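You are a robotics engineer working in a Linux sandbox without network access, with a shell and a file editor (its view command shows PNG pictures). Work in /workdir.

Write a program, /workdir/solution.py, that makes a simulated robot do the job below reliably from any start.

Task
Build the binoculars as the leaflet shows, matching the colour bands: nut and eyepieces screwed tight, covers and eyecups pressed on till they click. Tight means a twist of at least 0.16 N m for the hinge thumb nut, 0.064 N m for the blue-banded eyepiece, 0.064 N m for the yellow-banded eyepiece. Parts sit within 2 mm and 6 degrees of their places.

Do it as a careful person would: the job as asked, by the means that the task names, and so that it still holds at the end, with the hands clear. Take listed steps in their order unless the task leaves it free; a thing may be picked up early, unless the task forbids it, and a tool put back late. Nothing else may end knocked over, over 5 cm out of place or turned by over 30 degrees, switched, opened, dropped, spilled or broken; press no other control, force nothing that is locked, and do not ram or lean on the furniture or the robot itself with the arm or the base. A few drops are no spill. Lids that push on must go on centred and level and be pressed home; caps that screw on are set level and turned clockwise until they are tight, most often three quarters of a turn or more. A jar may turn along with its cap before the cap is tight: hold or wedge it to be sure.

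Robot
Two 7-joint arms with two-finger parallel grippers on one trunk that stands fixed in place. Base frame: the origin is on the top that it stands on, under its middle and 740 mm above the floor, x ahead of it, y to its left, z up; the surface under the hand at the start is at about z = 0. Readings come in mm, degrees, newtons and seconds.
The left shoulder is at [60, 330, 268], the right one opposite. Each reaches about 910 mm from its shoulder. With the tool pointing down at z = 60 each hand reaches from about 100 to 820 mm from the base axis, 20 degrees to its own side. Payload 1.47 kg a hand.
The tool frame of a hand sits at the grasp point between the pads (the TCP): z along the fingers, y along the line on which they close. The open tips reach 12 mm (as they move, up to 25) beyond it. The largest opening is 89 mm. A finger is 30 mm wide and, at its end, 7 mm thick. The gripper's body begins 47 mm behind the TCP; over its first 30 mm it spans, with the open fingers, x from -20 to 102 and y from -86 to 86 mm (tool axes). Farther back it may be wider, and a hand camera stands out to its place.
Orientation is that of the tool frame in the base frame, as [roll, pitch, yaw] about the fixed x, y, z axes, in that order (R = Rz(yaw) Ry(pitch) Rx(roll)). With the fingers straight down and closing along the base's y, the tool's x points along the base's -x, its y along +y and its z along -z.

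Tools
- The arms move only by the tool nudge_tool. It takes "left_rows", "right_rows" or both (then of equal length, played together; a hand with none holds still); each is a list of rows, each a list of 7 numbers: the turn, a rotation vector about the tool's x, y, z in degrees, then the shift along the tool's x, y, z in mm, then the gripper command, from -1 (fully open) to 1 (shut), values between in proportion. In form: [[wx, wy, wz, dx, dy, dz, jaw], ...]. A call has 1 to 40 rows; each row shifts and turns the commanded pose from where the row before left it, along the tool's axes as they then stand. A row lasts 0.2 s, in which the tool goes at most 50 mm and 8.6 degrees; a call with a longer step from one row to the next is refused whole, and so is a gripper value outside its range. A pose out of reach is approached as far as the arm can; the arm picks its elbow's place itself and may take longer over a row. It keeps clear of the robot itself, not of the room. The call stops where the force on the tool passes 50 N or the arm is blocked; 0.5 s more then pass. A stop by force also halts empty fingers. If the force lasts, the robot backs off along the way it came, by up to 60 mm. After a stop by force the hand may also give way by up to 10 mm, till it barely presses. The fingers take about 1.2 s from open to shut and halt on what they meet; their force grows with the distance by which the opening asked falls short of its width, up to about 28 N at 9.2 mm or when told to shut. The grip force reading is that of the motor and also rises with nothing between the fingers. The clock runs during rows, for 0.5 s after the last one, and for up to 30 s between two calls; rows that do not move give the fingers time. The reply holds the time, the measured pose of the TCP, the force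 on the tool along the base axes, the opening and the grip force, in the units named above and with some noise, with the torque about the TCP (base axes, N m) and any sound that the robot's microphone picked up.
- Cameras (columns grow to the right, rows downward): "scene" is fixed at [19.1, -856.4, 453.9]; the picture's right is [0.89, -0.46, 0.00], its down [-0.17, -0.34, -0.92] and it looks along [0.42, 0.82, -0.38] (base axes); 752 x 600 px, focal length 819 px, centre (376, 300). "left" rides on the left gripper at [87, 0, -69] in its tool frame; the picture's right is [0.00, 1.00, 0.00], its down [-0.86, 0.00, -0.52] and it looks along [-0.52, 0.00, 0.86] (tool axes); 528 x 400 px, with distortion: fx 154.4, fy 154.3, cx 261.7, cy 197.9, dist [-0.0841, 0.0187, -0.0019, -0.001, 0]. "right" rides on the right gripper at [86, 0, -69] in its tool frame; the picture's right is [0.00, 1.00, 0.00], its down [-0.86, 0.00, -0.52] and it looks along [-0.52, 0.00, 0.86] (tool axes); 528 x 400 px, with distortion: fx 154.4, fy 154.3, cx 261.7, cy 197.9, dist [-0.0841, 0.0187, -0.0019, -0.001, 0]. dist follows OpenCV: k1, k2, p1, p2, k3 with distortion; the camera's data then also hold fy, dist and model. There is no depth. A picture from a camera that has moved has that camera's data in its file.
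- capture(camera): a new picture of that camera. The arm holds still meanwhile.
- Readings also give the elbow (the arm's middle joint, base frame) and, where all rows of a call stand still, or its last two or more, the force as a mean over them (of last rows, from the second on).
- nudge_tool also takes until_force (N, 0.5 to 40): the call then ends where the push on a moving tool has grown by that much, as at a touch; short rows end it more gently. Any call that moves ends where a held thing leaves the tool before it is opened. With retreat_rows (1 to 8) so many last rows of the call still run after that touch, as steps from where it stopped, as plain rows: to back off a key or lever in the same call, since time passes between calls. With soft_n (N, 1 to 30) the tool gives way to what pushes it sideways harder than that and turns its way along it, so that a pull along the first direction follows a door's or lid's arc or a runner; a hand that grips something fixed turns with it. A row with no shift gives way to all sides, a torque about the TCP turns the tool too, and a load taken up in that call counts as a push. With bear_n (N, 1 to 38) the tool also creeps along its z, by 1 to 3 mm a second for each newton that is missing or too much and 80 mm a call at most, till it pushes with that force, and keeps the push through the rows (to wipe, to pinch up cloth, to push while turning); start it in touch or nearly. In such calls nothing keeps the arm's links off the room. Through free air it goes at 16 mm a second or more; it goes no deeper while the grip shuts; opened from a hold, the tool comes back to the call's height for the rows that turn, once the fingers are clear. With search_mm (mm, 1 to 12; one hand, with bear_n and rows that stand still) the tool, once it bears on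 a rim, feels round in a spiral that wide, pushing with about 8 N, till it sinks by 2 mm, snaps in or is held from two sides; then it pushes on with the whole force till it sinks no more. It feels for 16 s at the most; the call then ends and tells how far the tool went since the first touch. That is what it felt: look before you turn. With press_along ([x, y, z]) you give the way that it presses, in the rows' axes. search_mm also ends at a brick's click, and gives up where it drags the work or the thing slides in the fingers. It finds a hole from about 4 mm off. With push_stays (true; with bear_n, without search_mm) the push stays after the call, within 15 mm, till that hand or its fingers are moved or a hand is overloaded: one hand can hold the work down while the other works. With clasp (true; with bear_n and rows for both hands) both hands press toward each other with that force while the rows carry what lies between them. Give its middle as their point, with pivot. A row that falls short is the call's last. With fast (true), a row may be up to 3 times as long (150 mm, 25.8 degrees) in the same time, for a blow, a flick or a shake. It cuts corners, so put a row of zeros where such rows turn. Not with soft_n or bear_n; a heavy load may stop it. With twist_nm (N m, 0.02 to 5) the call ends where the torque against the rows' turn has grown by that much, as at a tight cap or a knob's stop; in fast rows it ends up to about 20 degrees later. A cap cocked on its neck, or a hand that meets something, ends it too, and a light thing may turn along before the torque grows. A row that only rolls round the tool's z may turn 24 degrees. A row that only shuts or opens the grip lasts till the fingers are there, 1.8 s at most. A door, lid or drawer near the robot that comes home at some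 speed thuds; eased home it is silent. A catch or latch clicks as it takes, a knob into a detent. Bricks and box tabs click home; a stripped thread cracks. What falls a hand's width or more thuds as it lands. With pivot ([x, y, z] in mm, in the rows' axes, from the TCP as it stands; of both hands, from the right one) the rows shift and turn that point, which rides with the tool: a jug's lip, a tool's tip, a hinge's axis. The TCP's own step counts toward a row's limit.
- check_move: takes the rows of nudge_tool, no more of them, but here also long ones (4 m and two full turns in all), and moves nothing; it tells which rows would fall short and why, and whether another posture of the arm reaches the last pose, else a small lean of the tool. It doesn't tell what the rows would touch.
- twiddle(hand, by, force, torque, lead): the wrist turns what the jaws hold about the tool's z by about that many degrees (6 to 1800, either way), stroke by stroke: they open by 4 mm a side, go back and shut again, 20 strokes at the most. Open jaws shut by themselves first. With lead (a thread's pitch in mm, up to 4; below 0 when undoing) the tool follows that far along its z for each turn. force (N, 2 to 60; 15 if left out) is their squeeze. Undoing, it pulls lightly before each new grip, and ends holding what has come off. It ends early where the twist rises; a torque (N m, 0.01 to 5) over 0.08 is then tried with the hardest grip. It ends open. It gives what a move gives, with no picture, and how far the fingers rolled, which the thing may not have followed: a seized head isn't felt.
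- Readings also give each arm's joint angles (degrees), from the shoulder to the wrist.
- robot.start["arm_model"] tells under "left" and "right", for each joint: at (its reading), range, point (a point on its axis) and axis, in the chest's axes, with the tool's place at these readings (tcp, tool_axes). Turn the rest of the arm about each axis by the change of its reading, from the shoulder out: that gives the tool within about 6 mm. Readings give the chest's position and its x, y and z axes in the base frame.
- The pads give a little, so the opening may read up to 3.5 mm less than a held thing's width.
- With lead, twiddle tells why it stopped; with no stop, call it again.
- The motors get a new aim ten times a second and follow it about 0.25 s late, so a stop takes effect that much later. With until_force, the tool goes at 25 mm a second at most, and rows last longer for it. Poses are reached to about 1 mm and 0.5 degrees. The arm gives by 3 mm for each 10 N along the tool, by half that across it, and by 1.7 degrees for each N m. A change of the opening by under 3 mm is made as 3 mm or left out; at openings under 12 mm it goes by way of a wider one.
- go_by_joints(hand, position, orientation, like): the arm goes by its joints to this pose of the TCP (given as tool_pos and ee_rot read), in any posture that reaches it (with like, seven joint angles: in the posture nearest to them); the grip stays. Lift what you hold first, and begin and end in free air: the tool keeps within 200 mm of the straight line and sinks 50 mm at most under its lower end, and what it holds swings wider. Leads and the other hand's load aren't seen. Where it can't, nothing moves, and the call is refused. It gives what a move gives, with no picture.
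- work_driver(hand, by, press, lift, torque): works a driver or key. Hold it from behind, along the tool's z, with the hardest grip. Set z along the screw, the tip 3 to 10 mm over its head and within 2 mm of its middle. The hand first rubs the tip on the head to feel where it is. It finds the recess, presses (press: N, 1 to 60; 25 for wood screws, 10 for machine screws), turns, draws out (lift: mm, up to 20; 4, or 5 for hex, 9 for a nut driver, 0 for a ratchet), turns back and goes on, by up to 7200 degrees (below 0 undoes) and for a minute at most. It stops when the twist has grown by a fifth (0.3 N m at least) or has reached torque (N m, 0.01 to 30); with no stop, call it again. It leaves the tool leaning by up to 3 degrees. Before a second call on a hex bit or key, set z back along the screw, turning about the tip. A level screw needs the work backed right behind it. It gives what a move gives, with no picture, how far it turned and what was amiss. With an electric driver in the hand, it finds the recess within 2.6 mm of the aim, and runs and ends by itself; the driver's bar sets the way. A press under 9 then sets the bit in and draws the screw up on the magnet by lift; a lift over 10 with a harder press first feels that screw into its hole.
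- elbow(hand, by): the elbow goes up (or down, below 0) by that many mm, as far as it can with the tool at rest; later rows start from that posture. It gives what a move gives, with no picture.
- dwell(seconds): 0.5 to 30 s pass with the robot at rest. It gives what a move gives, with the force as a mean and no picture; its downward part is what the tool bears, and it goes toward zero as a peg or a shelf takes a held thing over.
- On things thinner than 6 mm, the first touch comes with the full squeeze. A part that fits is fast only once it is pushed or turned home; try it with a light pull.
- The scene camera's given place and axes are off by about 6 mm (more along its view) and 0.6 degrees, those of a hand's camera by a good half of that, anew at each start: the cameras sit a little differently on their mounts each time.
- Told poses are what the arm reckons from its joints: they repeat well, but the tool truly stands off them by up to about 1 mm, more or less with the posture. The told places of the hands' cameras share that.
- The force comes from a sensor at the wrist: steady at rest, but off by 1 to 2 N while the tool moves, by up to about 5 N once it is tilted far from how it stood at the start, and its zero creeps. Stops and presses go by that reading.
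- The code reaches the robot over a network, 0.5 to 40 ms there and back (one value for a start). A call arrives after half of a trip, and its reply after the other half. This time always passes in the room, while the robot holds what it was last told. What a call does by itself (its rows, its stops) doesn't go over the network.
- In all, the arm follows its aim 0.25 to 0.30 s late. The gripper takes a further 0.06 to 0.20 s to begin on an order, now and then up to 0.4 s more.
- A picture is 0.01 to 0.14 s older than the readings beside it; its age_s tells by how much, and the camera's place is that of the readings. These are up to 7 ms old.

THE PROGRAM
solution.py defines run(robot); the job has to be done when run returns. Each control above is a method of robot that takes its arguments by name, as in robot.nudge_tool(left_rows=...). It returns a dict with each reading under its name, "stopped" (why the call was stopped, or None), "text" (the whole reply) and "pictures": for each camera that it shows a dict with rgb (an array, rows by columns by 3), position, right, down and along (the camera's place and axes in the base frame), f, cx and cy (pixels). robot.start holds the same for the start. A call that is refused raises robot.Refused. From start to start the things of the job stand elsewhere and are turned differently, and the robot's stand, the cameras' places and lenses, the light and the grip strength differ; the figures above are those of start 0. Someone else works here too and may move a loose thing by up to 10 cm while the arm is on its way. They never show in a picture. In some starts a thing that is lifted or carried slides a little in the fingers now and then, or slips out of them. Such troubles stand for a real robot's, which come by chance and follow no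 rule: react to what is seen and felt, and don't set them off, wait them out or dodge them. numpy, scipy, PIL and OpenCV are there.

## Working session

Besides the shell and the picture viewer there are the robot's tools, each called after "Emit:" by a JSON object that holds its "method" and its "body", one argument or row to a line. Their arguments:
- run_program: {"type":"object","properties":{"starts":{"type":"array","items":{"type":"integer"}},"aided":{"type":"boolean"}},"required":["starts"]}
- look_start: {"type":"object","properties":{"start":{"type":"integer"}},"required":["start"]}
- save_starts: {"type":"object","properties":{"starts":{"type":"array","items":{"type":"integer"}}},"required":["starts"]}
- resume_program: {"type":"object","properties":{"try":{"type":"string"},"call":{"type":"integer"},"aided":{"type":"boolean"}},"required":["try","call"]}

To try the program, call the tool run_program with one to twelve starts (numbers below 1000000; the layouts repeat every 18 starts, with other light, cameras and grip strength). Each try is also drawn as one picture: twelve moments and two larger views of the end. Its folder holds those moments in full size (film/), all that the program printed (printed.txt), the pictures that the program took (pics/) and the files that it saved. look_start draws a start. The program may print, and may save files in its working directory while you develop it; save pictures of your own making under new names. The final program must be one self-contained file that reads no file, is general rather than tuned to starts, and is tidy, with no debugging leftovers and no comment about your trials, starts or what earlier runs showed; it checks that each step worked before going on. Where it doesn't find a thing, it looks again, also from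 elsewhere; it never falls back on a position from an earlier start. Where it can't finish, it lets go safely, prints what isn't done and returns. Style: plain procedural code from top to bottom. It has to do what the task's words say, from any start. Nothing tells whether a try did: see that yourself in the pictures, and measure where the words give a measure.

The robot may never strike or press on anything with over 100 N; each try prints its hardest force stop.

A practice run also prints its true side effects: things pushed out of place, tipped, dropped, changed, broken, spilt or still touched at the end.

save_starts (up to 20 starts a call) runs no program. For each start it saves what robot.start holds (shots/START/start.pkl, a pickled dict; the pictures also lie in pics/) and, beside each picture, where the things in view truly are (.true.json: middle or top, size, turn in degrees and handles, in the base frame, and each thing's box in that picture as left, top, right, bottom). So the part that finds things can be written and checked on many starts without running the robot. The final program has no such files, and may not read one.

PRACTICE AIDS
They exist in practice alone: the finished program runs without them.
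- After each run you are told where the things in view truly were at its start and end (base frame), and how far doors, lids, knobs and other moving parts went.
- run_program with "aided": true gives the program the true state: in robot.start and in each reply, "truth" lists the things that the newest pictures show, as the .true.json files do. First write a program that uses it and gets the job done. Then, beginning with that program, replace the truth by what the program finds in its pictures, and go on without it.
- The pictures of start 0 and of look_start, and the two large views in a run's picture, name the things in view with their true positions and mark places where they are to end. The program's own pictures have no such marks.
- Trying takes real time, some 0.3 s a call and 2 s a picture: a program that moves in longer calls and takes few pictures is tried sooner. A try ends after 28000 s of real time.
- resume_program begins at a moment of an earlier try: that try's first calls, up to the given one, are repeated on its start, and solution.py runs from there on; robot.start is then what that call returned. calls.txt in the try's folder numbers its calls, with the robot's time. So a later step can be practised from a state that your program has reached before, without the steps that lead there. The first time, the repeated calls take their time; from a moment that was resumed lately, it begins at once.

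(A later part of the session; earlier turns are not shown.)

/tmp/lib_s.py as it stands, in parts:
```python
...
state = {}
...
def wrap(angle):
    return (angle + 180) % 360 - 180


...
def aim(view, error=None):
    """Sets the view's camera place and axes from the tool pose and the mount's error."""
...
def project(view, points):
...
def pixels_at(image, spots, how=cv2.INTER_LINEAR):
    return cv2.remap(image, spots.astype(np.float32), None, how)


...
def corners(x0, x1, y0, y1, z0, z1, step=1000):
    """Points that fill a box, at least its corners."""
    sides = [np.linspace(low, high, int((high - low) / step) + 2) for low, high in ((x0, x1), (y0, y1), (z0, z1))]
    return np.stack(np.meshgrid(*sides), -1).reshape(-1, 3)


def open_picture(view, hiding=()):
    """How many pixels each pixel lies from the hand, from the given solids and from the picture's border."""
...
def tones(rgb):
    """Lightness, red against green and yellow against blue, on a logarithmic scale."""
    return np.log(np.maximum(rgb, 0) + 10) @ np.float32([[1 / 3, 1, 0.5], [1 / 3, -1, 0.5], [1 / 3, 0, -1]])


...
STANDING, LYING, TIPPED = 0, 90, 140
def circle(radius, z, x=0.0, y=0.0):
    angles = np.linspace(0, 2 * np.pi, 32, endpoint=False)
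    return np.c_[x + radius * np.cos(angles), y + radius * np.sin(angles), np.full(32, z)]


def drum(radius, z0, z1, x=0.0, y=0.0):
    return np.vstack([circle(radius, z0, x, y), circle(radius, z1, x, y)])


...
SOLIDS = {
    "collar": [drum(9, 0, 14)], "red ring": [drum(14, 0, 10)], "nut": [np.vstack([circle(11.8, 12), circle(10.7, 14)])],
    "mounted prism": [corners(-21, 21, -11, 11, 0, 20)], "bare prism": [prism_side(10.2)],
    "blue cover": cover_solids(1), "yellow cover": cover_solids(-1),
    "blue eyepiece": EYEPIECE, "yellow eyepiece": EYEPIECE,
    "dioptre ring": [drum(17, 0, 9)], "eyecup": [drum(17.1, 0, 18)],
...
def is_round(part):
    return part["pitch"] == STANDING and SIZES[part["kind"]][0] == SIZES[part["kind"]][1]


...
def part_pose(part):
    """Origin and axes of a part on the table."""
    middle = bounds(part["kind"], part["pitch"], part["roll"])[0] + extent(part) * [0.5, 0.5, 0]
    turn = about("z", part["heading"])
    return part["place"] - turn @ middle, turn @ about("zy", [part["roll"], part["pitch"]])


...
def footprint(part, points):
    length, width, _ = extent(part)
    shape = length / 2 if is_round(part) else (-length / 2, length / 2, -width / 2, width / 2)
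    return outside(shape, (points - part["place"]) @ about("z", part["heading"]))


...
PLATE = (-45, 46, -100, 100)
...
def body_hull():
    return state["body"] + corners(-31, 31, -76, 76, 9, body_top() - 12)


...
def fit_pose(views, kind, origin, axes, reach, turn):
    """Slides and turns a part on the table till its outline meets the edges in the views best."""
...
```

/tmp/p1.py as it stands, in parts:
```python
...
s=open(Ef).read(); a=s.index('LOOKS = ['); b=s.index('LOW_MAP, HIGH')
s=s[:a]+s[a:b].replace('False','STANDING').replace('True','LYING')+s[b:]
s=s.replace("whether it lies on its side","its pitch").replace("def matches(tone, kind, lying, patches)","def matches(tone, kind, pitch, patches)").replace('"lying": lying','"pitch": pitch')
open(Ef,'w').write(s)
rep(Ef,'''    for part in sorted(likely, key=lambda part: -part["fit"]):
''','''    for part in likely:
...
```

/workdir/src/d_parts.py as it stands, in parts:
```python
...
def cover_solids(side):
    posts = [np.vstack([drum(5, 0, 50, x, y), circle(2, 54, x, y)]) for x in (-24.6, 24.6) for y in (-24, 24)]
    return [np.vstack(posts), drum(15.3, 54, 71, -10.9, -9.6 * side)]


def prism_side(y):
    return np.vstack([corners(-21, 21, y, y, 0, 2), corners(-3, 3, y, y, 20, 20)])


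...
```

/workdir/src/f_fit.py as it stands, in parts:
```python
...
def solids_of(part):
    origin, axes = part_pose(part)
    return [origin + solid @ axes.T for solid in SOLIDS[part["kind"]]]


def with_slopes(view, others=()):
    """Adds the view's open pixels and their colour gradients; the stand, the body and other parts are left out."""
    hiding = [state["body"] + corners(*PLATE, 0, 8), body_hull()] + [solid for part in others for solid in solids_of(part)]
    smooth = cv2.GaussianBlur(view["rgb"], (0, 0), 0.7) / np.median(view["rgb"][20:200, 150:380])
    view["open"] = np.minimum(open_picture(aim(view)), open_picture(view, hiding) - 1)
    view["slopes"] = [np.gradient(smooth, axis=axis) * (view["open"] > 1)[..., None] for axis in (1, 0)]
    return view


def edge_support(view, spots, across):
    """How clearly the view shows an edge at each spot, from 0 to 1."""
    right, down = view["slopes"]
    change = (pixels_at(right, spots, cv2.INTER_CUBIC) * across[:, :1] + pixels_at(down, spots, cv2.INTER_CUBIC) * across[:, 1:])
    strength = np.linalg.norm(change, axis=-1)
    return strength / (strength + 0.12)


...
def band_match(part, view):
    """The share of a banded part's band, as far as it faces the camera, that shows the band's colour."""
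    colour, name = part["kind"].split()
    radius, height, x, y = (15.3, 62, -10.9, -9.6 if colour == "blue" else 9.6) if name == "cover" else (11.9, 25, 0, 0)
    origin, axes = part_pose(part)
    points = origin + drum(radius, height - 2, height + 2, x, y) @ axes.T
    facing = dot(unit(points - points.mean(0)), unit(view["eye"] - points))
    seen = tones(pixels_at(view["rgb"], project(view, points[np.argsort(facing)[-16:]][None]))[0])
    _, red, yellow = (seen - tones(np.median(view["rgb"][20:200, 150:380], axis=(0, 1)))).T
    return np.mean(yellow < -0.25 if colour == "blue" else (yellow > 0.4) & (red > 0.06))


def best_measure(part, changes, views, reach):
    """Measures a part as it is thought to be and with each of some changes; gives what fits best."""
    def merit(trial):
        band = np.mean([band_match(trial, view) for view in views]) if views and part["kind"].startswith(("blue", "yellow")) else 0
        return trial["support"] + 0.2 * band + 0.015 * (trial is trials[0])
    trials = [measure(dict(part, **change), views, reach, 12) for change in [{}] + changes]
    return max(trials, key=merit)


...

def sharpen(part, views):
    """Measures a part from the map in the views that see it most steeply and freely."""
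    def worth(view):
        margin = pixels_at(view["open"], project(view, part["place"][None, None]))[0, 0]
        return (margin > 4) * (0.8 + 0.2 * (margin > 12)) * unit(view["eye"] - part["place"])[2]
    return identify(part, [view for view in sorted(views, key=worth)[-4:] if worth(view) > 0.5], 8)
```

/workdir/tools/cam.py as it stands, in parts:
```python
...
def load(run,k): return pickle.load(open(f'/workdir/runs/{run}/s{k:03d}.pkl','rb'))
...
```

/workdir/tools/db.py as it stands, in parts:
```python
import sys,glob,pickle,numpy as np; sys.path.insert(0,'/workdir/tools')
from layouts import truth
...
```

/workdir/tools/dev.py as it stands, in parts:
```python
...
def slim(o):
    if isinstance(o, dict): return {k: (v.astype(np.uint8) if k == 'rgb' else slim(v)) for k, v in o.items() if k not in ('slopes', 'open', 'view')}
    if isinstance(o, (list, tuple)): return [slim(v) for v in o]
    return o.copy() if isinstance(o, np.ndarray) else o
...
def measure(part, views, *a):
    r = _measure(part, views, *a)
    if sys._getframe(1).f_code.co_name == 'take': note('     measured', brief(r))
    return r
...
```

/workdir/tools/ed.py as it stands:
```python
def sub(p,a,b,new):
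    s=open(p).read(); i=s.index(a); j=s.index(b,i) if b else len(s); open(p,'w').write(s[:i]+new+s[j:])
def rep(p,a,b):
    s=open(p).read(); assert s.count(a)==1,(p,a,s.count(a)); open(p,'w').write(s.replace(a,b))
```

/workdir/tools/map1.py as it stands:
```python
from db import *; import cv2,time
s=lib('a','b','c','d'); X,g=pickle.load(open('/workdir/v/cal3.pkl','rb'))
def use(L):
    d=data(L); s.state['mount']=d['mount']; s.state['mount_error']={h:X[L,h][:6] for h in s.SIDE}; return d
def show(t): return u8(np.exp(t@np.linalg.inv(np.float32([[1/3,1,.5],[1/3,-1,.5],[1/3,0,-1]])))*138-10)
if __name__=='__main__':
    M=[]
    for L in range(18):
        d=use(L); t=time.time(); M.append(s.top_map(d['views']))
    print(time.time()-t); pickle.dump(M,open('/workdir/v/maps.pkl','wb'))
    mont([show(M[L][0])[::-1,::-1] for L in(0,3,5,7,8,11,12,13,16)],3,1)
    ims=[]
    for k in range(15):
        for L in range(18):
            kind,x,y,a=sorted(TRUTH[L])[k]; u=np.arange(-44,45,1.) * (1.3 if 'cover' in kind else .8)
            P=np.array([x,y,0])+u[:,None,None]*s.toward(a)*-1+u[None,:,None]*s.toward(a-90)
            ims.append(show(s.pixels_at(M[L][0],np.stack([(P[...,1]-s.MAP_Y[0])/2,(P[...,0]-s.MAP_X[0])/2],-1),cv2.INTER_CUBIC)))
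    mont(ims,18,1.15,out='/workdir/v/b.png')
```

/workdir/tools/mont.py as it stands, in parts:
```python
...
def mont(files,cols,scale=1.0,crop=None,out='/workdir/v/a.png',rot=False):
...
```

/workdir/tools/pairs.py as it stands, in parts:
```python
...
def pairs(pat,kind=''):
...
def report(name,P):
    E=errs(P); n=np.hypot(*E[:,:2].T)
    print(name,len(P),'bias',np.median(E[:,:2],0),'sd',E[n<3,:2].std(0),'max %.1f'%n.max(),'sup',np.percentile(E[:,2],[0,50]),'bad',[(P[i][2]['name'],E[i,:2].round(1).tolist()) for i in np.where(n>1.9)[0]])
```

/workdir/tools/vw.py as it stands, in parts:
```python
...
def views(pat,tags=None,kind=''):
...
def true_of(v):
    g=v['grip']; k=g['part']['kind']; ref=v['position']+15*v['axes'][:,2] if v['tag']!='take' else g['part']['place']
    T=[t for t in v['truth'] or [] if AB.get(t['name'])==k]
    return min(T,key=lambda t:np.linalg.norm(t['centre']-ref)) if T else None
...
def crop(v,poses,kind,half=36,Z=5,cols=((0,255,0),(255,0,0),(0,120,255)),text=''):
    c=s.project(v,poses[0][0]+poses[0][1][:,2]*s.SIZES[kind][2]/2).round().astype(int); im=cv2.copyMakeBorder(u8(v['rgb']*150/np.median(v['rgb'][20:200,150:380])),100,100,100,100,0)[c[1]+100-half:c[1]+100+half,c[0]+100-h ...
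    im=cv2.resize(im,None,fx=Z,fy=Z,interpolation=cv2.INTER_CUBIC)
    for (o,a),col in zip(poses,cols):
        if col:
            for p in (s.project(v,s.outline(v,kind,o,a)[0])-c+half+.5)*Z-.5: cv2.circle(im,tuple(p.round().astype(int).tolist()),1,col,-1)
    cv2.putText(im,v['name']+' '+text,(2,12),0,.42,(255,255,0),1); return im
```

View /workdir/v/a.png

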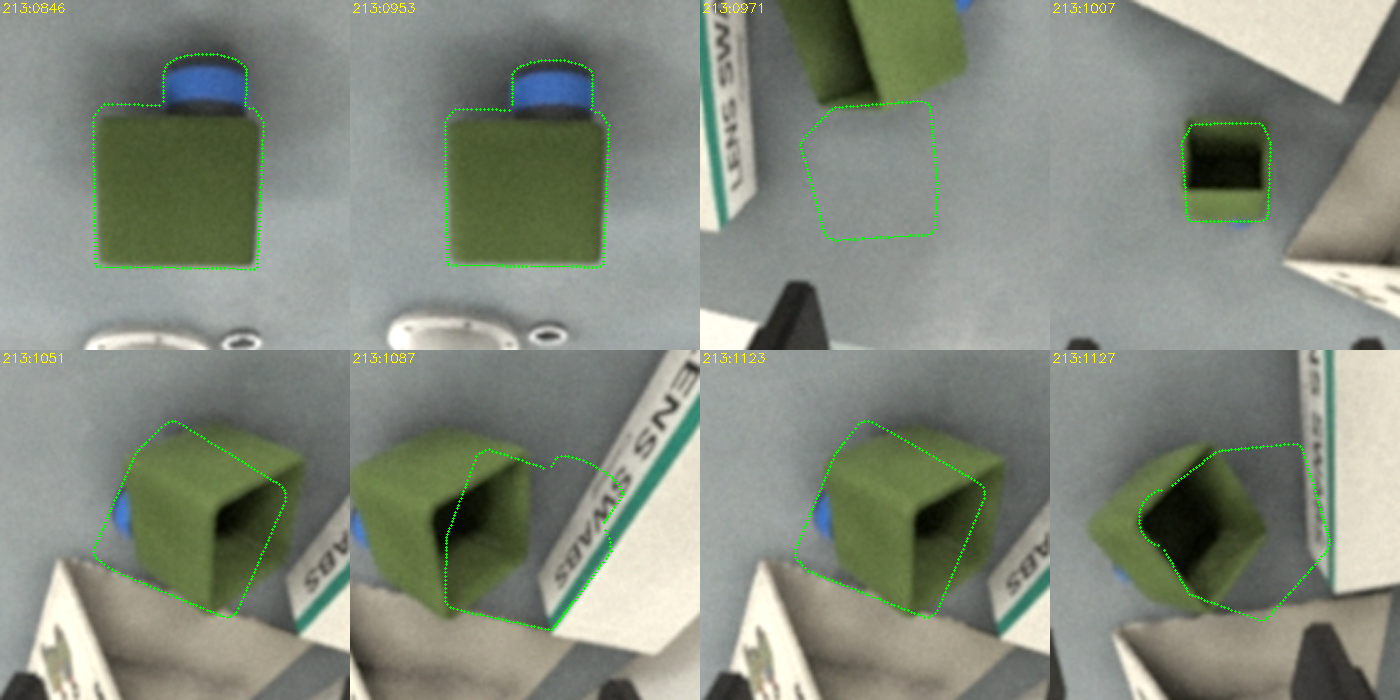

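```bash
cd /workdir; cat > /tmp/p5.py <<'E'
import sys; sys.path.insert(0,'/workdir/tools')
from ed import *
F='/workdir/src/f_fit.py'
sub(F,'def with_slopes(','def edge_support(','''def with_slopes(view, others=()):
    """Adds the view's open pixels, their tones and colour gradients; the stand, the body and other parts are left out."""
    hiding = [state["body"] + corners(*PLATE, 0, 8), body_hull()] + [solid for part in others for solid in solids_of(part)]
    smooth, table = cv2.GaussianBlur(view["rgb"], (0, 0), 0.7), np.median(view["rgb"][20:200, 150:380], axis=(0, 1))
    view["open"] = np.minimum(open_picture(aim(view)), open_picture(view, hiding) - 1)
    view["slopes"] = [np.gradient(smooth / np.median(table), axis=axis) * (view["open"] > 1)[..., None] for axis in (1, 0)]
    view["tones"] = tones(smooth) - tones(table)
    return view


''')
sub(F,'''    seen = tones(pixels_at''','def best_measure(','''    _, red, yellow = pixels_at(view["tones"], project(view, points[np.argsort(facing)[-16:]][None]))[0].T
    return np.mean(yellow < -0.25 if colour == "blue" else (yellow > 0.4) & (red > 0.06))


def olive_patch(part, view):
    """The pixels of the olive patch that lies most where a cover is thought to be."""
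    _, red, yellow = np.moveaxis(view["tones"], -1, 0)
    olive = cv2.morphologyEx(np.uint8((yellow > 0.17) & (yellow - 2 * red > 0.33) & (red < 0.06)), cv2.MORPH_OPEN, np.ones((3, 3)))
    labels = cv2.connectedComponents(olive)[1]
    votes = np.bincount(labels[box_pixels(part, view) > 0], minlength=2)[1:]
    patch = np.zeros_like(olive)
    if votes.any():
        cv2.fillConvexPoly(patch, cv2.convexHull(cv2.findNonZero(np.uint8(labels == votes.argmax() + 1))), 1)
    return patch & (view["open"] > 1)


def box_pixels(part, view):
    pixels = np.zeros(view["open"].shape, np.uint8)
    spots = np.clip(project(view, solids_of(part)[0]), -2000, 2000)
    return cv2.fillConvexPoly(pixels, cv2.convexHull(np.round(spots).astype(np.int32)), 1) & (view["open"] > 1)


def overlap(part, views, patches):
    """How well a cover's box coincides with the olive patches, from 0 to 1."""
    boxes = [box_pixels(part, view) for view in views]
    return (sum(np.count_nonzero(box & patch) for box, patch in zip(boxes, patches))
            / (sum(np.count_nonzero(box | patch) for box, patch in zip(boxes, patches)) + 1))


def identify_cover(part, views):
    """Measures a cover in each way that it can rest, starting from the place and heading that suit its olive patch."""
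    patches = [olive_patch(part, view) for view in views]
    near = part["place"] + corners(-90, 90, -90, 90, 28, 32, 3)
    weights = sum(pixels_at(patch, project(view, near[None]))[0] * 1.0 for patch, view in zip(patches, views)) + np.full(len(near), 1e-9)
    middle = np.average(near, axis=0, weights=weights ** 2)
    rests = [(STANDING, 0), (TIPPED, 0), (TIPPED, 270 if "blue" in part["kind"] else 90)] + [(LYING, roll) for roll in (0, 90, 180, 270)]
    trials = []
    for (pitch, roll), quarter in itertools.product(rests, (0, 90, 180, 270)):
        guesses = [dict(part, pitch=pitch, roll=roll, heading=part["heading"] + quarter + turn) for turn in range(-45, 45, 15)]
        for guess in guesses:
            box = solids_of(guess)[0]
            guess["place"] = guess["place"] + (middle - (box.min(0) + box.max(0)) / 2) * [1, 1, 0]
        trial = measure(max(guesses, key=lambda guess: overlap(guess, views, patches)), views, 9, 10)
        same = (pitch, roll, quarter) == (part["pitch"], part["roll"], 0)
        trial["overlap"] = overlap(trial, views, patches)
        trials.append((merit(trial, views) + 0.6 * trial["overlap"] + 0.015 * same, trial))
    best = max(trials, key=lambda trial: trial[0])[1]
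    return dict(best, support=best["support"] * (best["overlap"] > 0.6))


''')
sub(F,'def best_measure(','def sharpen(','''def merit(part, views):
    banded = part["kind"].startswith(("blue", "yellow"))
    return part["support"] + 0.2 * sum(band_match(part, view) / len(views) for view in views if banded)


def best_measure(part, changes, views, reach):
    """Measures a part as it is thought to be and with each of some changes; gives what fits best."""
    trials = [measure(dict(part, **change), views, reach, 12) for change in [{}] + changes]
    return max(trials, key=lambda trial: merit(trial, views) + 0.015 * (trial is trials[0]))


def identify(part, views, reach):
    """Measures a part, trying a prism at every heading and an eyepiece either way round and upright."""
    if "cover" in part["kind"]:
        return identify_cover(part, views)
    turns = (20, -20, 40, -40, 60, -60, 80, -80) if "prism" in part["kind"] else () if is_round(part) else (28, -28)
    part = best_measure(part, [{"heading": part["heading"] + turn} for turn in turns], views, reach)
    if "eyepiece" not in part["kind"]:
        return part
    ways = [{"pitch": LYING, "heading": part["heading"] + turn} for turn in range(0, 360, 180 if part["pitch"] else 30)]
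    return best_measure(part, ways + [{"pitch": STANDING}], views, 12)


''')
rep('/workdir/tools/dev.py',"('slopes', 'open', 'view')","('slopes', 'open', 'view', 'tones')")
E
python3 /tmp/p5.py; sed -n '/^def identify_cover/,/^def merit/p' src/f_fit.py | head -0; cd tools; cat > t10.py <<'E'
from pairs import *; import time
from multiprocessing import Pool
def one(d):
    run=d.split('/')[-1]; st=sorted(glob.glob(d+'/state*.pk')); out=[]
    if not st: return out
    S0=big(pickle.load(open(st[0],'rb'))); s.state.update(S0,misses=[]); s.state['fitted']=[]; rng=np.random.default_rng(1)
    for v in list(views(run,('look_at',),'cover'))[:7]:
        p=v['grip']['part']; t=v['truth'] and true_of(v)
        if not t or np.linalg.norm(t['centre'][:2]-p['place'][:2])>35: continue
        s.with_slopes(v,[o for o in v['parts'] if np.linalg.norm(o['place']-p['place'])>.01 and s.footprint(o,p['place'])<90])
        q=dict(p,place=p['place']+np.r_[rng.normal(0,8,2),0],heading=p['heading']+rng.uniform(-180,180),pitch=90,roll=0)
        t0=time.process_time(); m=s.identify(q,[v],20); t0=time.process_time()-t0
        e=np.linalg.norm(m['place'][:2]-t['centre'][:2]); bad=e>3 or abs(m['pitch']-t['tilt'])>10
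        out.append((v['name'],e,m['pitch'],t['tilt'],m['roll'],s.wrap(m['heading']-t['yaw']),m['support'],m['overlap'],t0,crop(v,[s.part_pose(m)],p['kind'],half=70,Z=2) if bad else None))
    return out
with Pool(2) as P: R=sum(P.map(one,sorted(glob.glob('/workdir/runs/03[12]_*'))),[])
print(len(R),'err',np.percentile([r[1] for r in R],[50,90]),'sup',np.percentile([r[6] for r in R],[0,5,50]),'ovl',np.percentile([r[7] for r in R],[0,5,50]),'cpu',np.mean([r[8] for r in R]))
import collections; print(collections.Counter((r[2],r[4],int(round(r[5]/10)*10)) for r in R))
for r in R:
    if r[-1] is not None: print(r[0],np.round(r[1:8],2))
b=[r[-1] for r in R if r[-1] is not None]
if b: mont(b[:10],5)
E
time python3 t10.py
```

```text
52 err [1.1  4.24] sup [0.31 0.41 0.52] ovl [0.75 0.78 0.82] cpu 1.638349187500001
Counter({(90, 270, -20): 24, (0, 0, 90): 20, (0, 0, 70): 3, (90, 270, -40): 1, (90, 180, -20): 1, (0, 0, -20): 1, (140, 90, -170): 1, (90, 90, 170): 1})
12:0376 [14.86  0.   90.    0.   66.94  0.51  0.84]
4:0330 [  3.75  90.    90.   270.   -20.57   0.43   0.8 ]
202:0289 [11.95  0.   90.    0.   68.19  0.51  0.81]
203:0330 [  3.04  90.    90.   270.   -19.43   0.47   0.87]
204:0505 [  3.5   90.    90.   270.   -20.95   0.45   0.78]
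209:0296 [  8.43  90.    90.   180.   -16.93   0.41   0.78]
213:0506 [11.46  0.   90.    0.   69.54  0.53  0.79]
213:0550 [  3.65  90.    90.   270.   -19.88   0.42   0.8 ]
213:0638 [  3.06  90.    90.   270.   -20.32   0.42   0.79]
213:0682 [  3.44  90.    90.   270.   -20.23   0.43   0.81]
213:0726 [  4.06  90.    90.   270.   -19.48   0.42   0.81]
213:0770 [  4.07  90.    90.   270.   -21.16   0.41   0.81]
215:0281 [ 14.56   0.    90.     0.   -23.76   0.47   0.82]
215:0434 [   4.26  140.    137.     90.   -170.03    0.31    0.85]
215:0438 [  4.07  90.   137.    90.   172.34   0.35   0.76]
real	0m46.284s
user	1m23.645s
sys	0m4.166s
```

View /workdir/v/a.png

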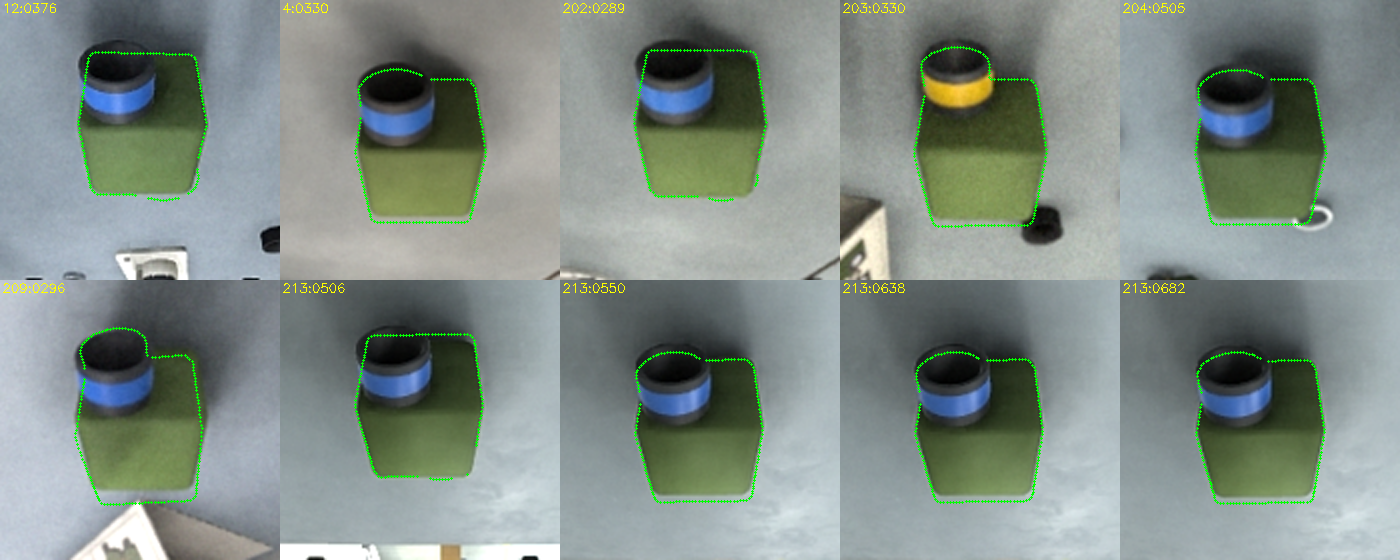

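```bash
cd /workdir/tools; cat > t11.py <<'E'
from pairs import *
ims=[]
for run,names in (('032_start204',('0505',)),('032_start209',None),('032_start213',('0846',)),('032_start203',None)):
    S0=big(pickle.load(open(sorted(glob.glob(f'/workdir/runs/{run}/state*.pk'))[0],'rb'))); s.state.update(S0,misses=[]); s.state['fitted']=[]
    for v in views(run,('look_at','take'),'blue cover' if '209' in run else 'cover'):
        if names and v['name'][-4:] not in names or '203' in run and 'yellow' not in v['grip']['part']['kind']: continue
        t=true_of(v); p=dict(v['grip']['part'],place=np.r_[t['centre'][:2],0])
        if t['tilt']>120: p.update(pitch=140,roll=0,heading=10)
        elif t['tilt']>45: p.update(pitch=90,roll=270,heading=t['yaw']-21)
        else: p.update(pitch=0,roll=0,heading=t['yaw']+90)
        if len(ims)<8: ims.append(crop(v,[s.part_pose(p)],p['kind'],half=62,Z=3,text=str(t['centre'][2])))
print(t)
mont(ims,4)
E
python3 t11.py
```

```text
{'name': 'yellow-banded prism cover', 'centre': [460.0, -460.0, 36.0], 'size': [58.0, 59.0, 71.0], 'yaw': -108.0, 'tilt': 0, 'foot_top_z': [0.0, 71.0]}
```

View /workdir/v/a.png

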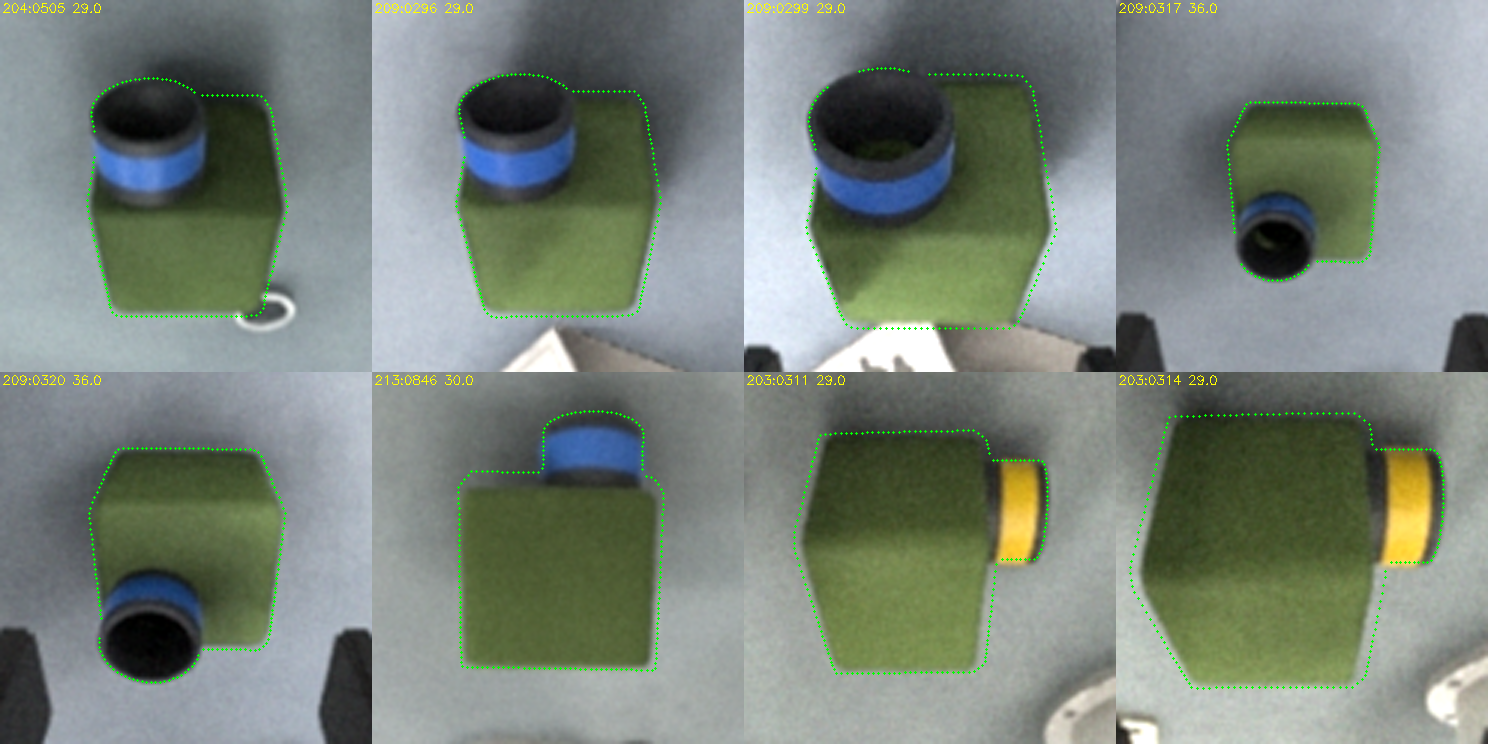

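```bash
cd /workdir/tools; cat > t12.py <<'E'
from pairs import *
V=[]
for d in sorted(glob.glob('/workdir/runs/032_*')):
    run=d.split('/')[-1]; S0=big(pickle.load(open(sorted(glob.glob(d+'/state*.pk'))[0],'rb'))); s.state.update(S0,misses=[]); s.state['fitted']=[]
    for v in list(views(run,('look_at','take'),'cover'))[:8]:
        t=true_of(v)
        if not t or np.linalg.norm(t['centre'][:2]-v['grip']['part']['place'][:2])>20: continue
        p=dict(v['grip']['part'],place=np.r_[t['centre'][:2],0])
        if t['tilt']>120: continue
        elif t['tilt']>45: p.update(pitch=90,roll=270,heading=t['yaw']-21)
        else: p.update(pitch=0,roll=0,heading=t['yaw']+90)
        s.with_slopes(v); V.append((p,v,s.part_pose(p)))
print(len(V))
def score(x,show=False):
    a,b,z0,z1,r,ch,nr,nz,nx,ny=x
    for k,side in (('blue cover',1),('yellow cover',-1)):
        s.SOLIDS[k]=[np.vstack([np.vstack([s.drum(r,z0,z1-ch,u,w),s.circle(max(r-ch,.1),z1,u,w)]) for u in (r-a,a-r) for w in (r-b,b-r)]),s.drum(nr,z1,nz,-nx,-ny*side)]
    R=[s.fit_pose([v],p['kind'],*pose,1.5,1.5) for p,v,pose in V[::1 if show else 2]]
    if show:
        for pt in (0,90): print(pt,np.mean([(r[0]-q[2][0])@q[2][1] for r,q in zip(R,V) if q[0]['pitch']==pt],0))
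    return np.mean([r[2] for r in R])
x=np.array([29.6,29,0,54,5,4,15.3,71,10.9,9.6]); print(score(x,1)); x=np.array([29,28.5,1,51,5,1,15.3,71,10.9,9.6]); best=score(x)
for step in (1,.5,.5):
    for i in range(len(x)):
        for sg in (1,-1):
            while 1:
                y=x.copy(); y[i]+=sg*step
                if y[5]<0 or y[4]<.5: break
                c=score(y)
                if c>best+2e-4: x,best=y,c
                else: break
    print(x,best)
score(x,1)
E
time python3 t12.py
```

```text
56
0 [-0.19 -0.29  0.  ]
90 [-0.49 -0.    0.27]
0.5581006882581157
[29.  28.5  2.  51.   6.   1.  15.3 71.  10.9 10.6] 0.6094815471774836
[29.  28.5  2.  51.   6.   1.5 15.3 71.  10.9 10.6] 0.6099593190221667
[29.  28.5  2.  51.   6.   1.5 15.3 71.  10.9 10.6] 0.6099593190221667
0 [-0.12  0.27  0.  ]
90 [-0.63 -0.    0.16]
real	0m20.096s
user	0m19.756s
sys	0m0.446s
```

```bash
cd /workdir; python3 - <<'E'
import sys; sys.path.insert(0,'tools')
from ed import *
D='src/d_parts.py'
sub(D,'    posts = [','\n\ndef prism_side','''    posts = [np.vstack([drum(6, 2, 49.5, x, y), circle(4.5, 51, x, y)]) for x in (-23, 23) for y in (-22.5, 22.5)]
    return [np.vstack(posts), drum(15.3, 51, 71, -10.9, -10.2 * side)]
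''')
rep('src/f_fit.py','''(15.3, 62, -10.9, -9.6 if colour == "blue" else 9.6)''','''(15.3, 62.6, -10.9, -10.2 if colour == "blue" else 10.2)''')
E
cd tools; python3 t10.py
```

```text
52 err [ 0.78 19.68] sup [0.37 0.47 0.57] ovl [0.78 0.82 0.86] cpu 1.774046014153846
Counter({(90, 270, -20): 23, (0, 0, 90): 20, (90, 90, 160): 6, (90, 270, -40): 1, (140, 90, -180): 1, (90, 270, 0): 1})
12:0376 [  4.64  90.    90.   270.   -23.97   0.44   0.85]
209:0296 [ 21.1   90.    90.    90.   158.21   0.51   0.85]
213:0506 [ 21.46  90.    90.    90.   159.39   0.57   0.84]
213:0594 [ 21.43  90.    90.    90.   160.07   0.57   0.85]
213:0726 [ 22.65  90.    90.    90.   159.4    0.55   0.84]
213:0770 [ 22.6   90.    90.    90.   158.49   0.54   0.85]
215:0281 [ 20.6   90.    90.    90.   158.24   0.51   0.83]
215:0434 [   3.9   140.    137.     90.   -178.96    0.42    0.86]
215:0438 [ 11.37  90.   137.   270.     2.77   0.37   0.78]
```

```bash
cd /workdir/tools; cat > t13.py <<'E'
from pairs import *
run='032_start213'; S0=big(pickle.load(open(sorted(glob.glob(f'/workdir/runs/{run}/state*.pk'))[0],'rb'))); s.state.update(S0,misses=[]); s.state['fitted']=[]
v=[v for v in views(run,('look_at',),'cover') if v['name'].endswith('0506')][0]; s.with_slopes(v); t=true_of(v); p=v['grip']['part']
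log=[]; _m=s.measure
def m(g,*a): r=_m(g,*a); log.append((g,r)); return r
s.measure=m
s.identify(dict(p,heading=p['heading']+20),[v],20)
print(t['centre'],t['yaw']-21)
log.sort(key=lambda x:-(s.merit(x[1],[v])+.6*x[1]['overlap']))
ims=[]
for i,(g,r) in enumerate(log):
    ok=r['pitch']==90 and r['roll']==270 and abs(s.wrap(r['heading']-t['yaw']+21))<40
    if i<3 or ok: print(i,g['place'],round(g['heading']),r['place'],round(r['heading']),r['pitch'],r['roll'],np.array([r['support'],s.band_match(r,v),r['overlap']])); ims.append(crop(v,[s.part_pose(r),s.part_pose(g)],p['kind'],half=62,Z=3))
mont(ims,4)
E
python3 t13.py
```

```text
[334.0, 382.0, 29.0] -89.0
0 [333.42 416.8    0.  ] 456 [334.45 404.29   0.  ] 451 90 90 [0.55 0.   0.84]
1 [334.55 406.78   0.  ] 366 [335.11 394.26   0.  ] 360 0 0 [0.5  0.   0.85]
2 [333.42 416.8    0.  ] 456 [334.39 404.29   0.  ] 451 90 180 [0.5  0.   0.85]
24 [340.88 398.25   0.  ] 306 [333.43 399.12   0.  ] 300 90 270 [0.26 0.   0.7 ]
```

View /workdir/v/a.png

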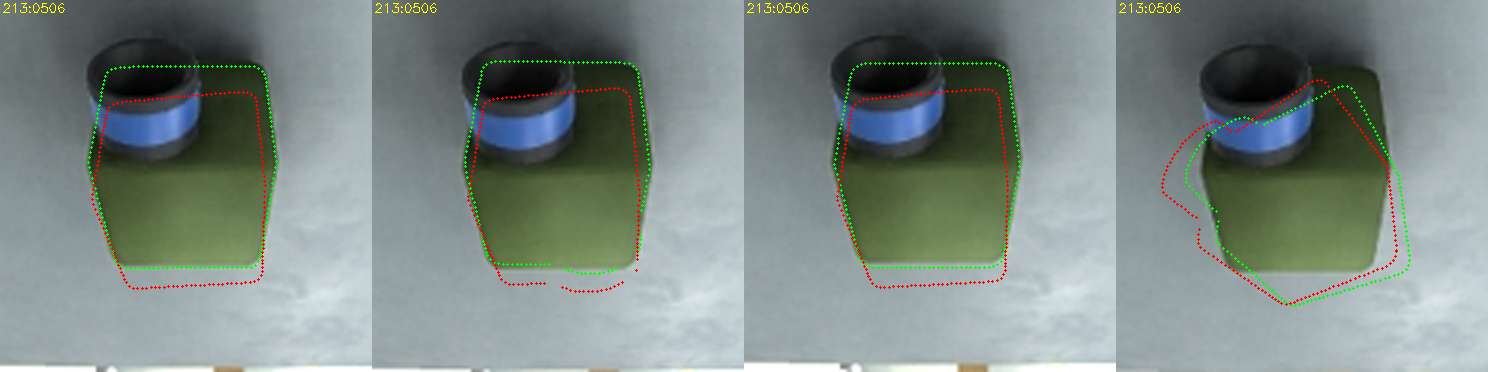

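```bash
cd /workdir; python3 - <<'E'
import sys; sys.path.insert(0,'tools')
from ed import *
F='src/f_fit.py'
sub(F,'''    near = part["place"] + corners(-90''','    rests = [','''    middle = under(patches, views, part["place"])
    upright = dict(part, pitch=STANDING, place=middle)
    middle = 2 * middle - under([box_pixels(upright, view) for view in views], views, middle)
''')
rep(F,'def identify_cover(','''def under(patches, views, place):
    """The middle of what the patches hide near a place, at about half a cover's height."""
    near = place + corners(-110, 110, -110, 110, 27, 31, 3)
    hits = sum(pixels_at(patch, project(view, near[None]))[0] * 1.0 for patch, view in zip(patches, views))
    return np.average(near, axis=0, weights=hits ** 2 + np.full(len(near), 1e-9)) * [1, 1, 0]


def identify_cover(''')
E
cd tools; python3 t10.py
```

```text
52 err [0.73 1.45] sup [0.5  0.53 0.6 ] ovl [0.81 0.82 0.88] cpu 1.616909528653846
Counter({(90, 270, -20): 29, (0, 0, 90): 20, (140, 90, -180): 2, (90, 270, -40): 1})
```

```bash
cd /workdir/tools; cat fit1.py | cut -c1-220; python3 t9.py
```

```text
from map1 import *
s=lib('a','b','c','d','e','f'); import map1; map1.s=s; MM=pickle.load(open('/workdir/v/maps2.pkl','rb')); O=pickle.load(open('/workdir/v/found.pkl','rb')); E={}; OUT=[]
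for L in range(18):
    V=[s.aim(v) for v in use(L)['views']]; s.state['body'],s.state['leaflet']=O[L][:2]; s.state['fitted']=[]; V=[s.with_slopes(v) for v in V]; t=time.time()
    F=s.state['parts']=[s.sharpen(p,V) for p in s.find_parts({h:m[0] for h,m in MM[L].items()},[t[0] for t in TRUTH[L]])]; t=time.time()-t
    OUT.append((O[L][0],O[L][1],F,s.find_furniture(*MM[L][9.])))
    for kind,x,y,a in TRUTH[L]:
        c=[p for p in F if p['kind']==kind and np.hypot(*(p['place'][:2]-[x,y]))<16]
        if not c: print(L,'MISS',kind,x,y,[(p['place'],p['fit']) for p in F if p['kind']==kind]); continue
        p=c[0]; m=180 if 'prism' in kind else 360; e=(p['place']-[x,y,0])@s.about('z',a); da=0 if s.is_round(p) else (p['heading']-a+m/2)%m-m/2
        E.setdefault(kind,[]).append((p['fit'],p['support'],e[0],e[1],np.hypot(*e[:2]),da))
        if np.hypot(*e[:2])>4 or abs(da)>8: print(L,kind,x,y,e[:2],round(da),round(p['support'],2))
pickle.dump(OUT,open('/workdir/v/found2.pkl','wb')); print(t)
for k,v in E.items(): v=np.array(v); print(f'{k:16s} fit',np.percentile(v[:,0],[0,50]),'sup',np.percentile(v[:,1],[0,50,100]),'bias',np.median(v[:,[2,3,5]],0),'err',np.percentile(v[:,4],[50,90]),np.percentile(abs(v[:,5])
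survey 14 yellow cover [377.02 -26.75   0.  ] 15 90 270 0.94 0.57 [336.0, 379.0, 30.0]
survey 14 blue cover [305.44 350.76   0.  ] 11 140 0 0.86 0.54 [336.0, 379.0, 30.0]
213:0846 [306.0, 351.0, 30.0] [302.88 351.11   0.  ] 9 140 0 0.57
213:0953 [307.0, 350.0, 30.0] [303.63 349.09   0.  ] 19 140 0 0.57
213:0971 [507.0, 398.0, 30.0] [506.31 399.68   0.  ] 211 140 270 0.44
213:1007 [507.0, 398.0, 30.0] [508.12 398.99   0.  ] 212 140 270 0.45
213:1051 [507.0, 398.0, 30.0] [506.87 398.95   0.  ] 214 140 270 0.39
213:1087 [507.0, 398.0, 30.0] [506.79 399.35   0.  ] 213 140 270 0.39
213:1123 [507.0, 398.0, 30.0] [506.84 399.45   0.  ] 213 140 270 0.4
213:1127 [507.0, 398.0, 30.0] [507.28 399.75   0.  ] 572 140 270 0.38
survey 23 yellow cover [ 389.7  -548.07    0.  ] 356 140 90 0.83 0.0 [390.0, -548.0, 30.0]
```

```bash
cd /workdir/tools; sed -i "s/s.state\['fitted'\]=\[\];/s.state['fitted']=[]; s.state['misses']=[];/; s/,'d','e','f')/,'d','e','f')/" fit1.py; (timeout 570 python3 fit1.py > /tmp/fit1.txt 2>&1 &) ; python3 - <<'E'
from pairs import *
for k in ('nut','cover','eyecup'): report(k,pairs('03[12]_*',k))
E
sleep 330; cat /tmp/fit1.txt | cut -c1-170
```

```text
nut 31 bias [-0.08  0.06] sd [0.68 0.58] max 5.0 sup [0.47 0.65] bad [('2:0098', [-1.1, -1.8]), ('207:0206', [-4.2, 2.8]), ('207:0265', [-4.0, -1.0]), ('207:0327', [-3.8, -0.2]), ('207:0437', [-3.1, 3.4]), ('207:0506', [-3.6, 1.0]), ('207:0603', [-3.4, -0.2])]
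cover 75 bias [ 0.57 -0.21] sd [0.89 0.46] max 4.0 sup [0.45 0.6 ] bad [('213:0849', [-2.7, -0.6]), ('213:0956', [-2.9, -0.4]), ('213:1010', [2.1, -1.0]), ('213:1175', [4.0, 0.2]), ('215:0485', [-2.5, 0.0]), ('215:0596', [-1.0, -1.6])]
eyecup 26 bias [-0.17 -0.04] sd [0.39 0.39] max 0.9 sup [0.62 0.69] bad []
5 blue eyepiece 407.0 -160.0 [0.28 0.18] 90 0.7
14 bare prism 374.0 98.0 [-3.13  3.19] -3 0.44
15 bare prism 339.0 93.0 [-0.62 -0.35] 8 0.29
18.253300428390503
collar           fit [0.87 0.98] sup [0.6  0.68 0.76] bias [0.33 0.   0.  ] err [0.99 1.86] [0. 0.]
red ring         fit [0.98 0.99] sup [0.62 0.67 0.71] bias [-0.01  0.24  0.  ] err [0.67 1.25] [0. 0.]
mounted prism    fit [0.84 0.94] sup [0.51 0.62 0.71] bias [ 0.45  0.24 -0.21] err [0.89 1.6 ] [0.4  1.31]
bare prism       fit [0.83 0.94] sup [0.24 0.32 0.5 ] bias [-0.26  0.31 -0.31] err [0.96 2.28] [1.46 5.55]
dioptre ring     fit [0.79 0.9 ] sup [0.55 0.71 0.81] bias [-0.07 -0.09  0.  ] err [0.77 1.41] [0. 0.]
nut              fit [0.84 0.92] sup [0.5  0.71 0.78] bias [-0.06  0.2   0.  ] err [0.49 1.47] [0. 0.]
blue cover       fit [0.86 0.93] sup [0.51 0.56 0.65] bias [0.22 0.17 0.3 ] err [0.72 1.47] [0.49 1.02]
blue eyepiece    fit [0.85 0.95] sup [0.63 0.68 0.75] bias [ 0.38 -0.46 -0.36] err [0.77 1.16] [0.61 1.41]
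eyecup           fit [0.97 0.99] sup [0.67 0.74 0.78] bias [-0.23 -0.    0.  ] err [0.69 1.64] [0. 0.]
yellow cover     fit [0.85 0.93] sup [0.54 0.59 0.65] bias [ 0.63  0.34 -0.21] err [0.9 1.2] [0.45 0.65]
yellow eyepiece  fit [0.88 0.92] sup [0.65 0.71 0.75] bias [ 0.04  0.05 -0.34] err [0.47 1.22] [0.38 1.14]
```

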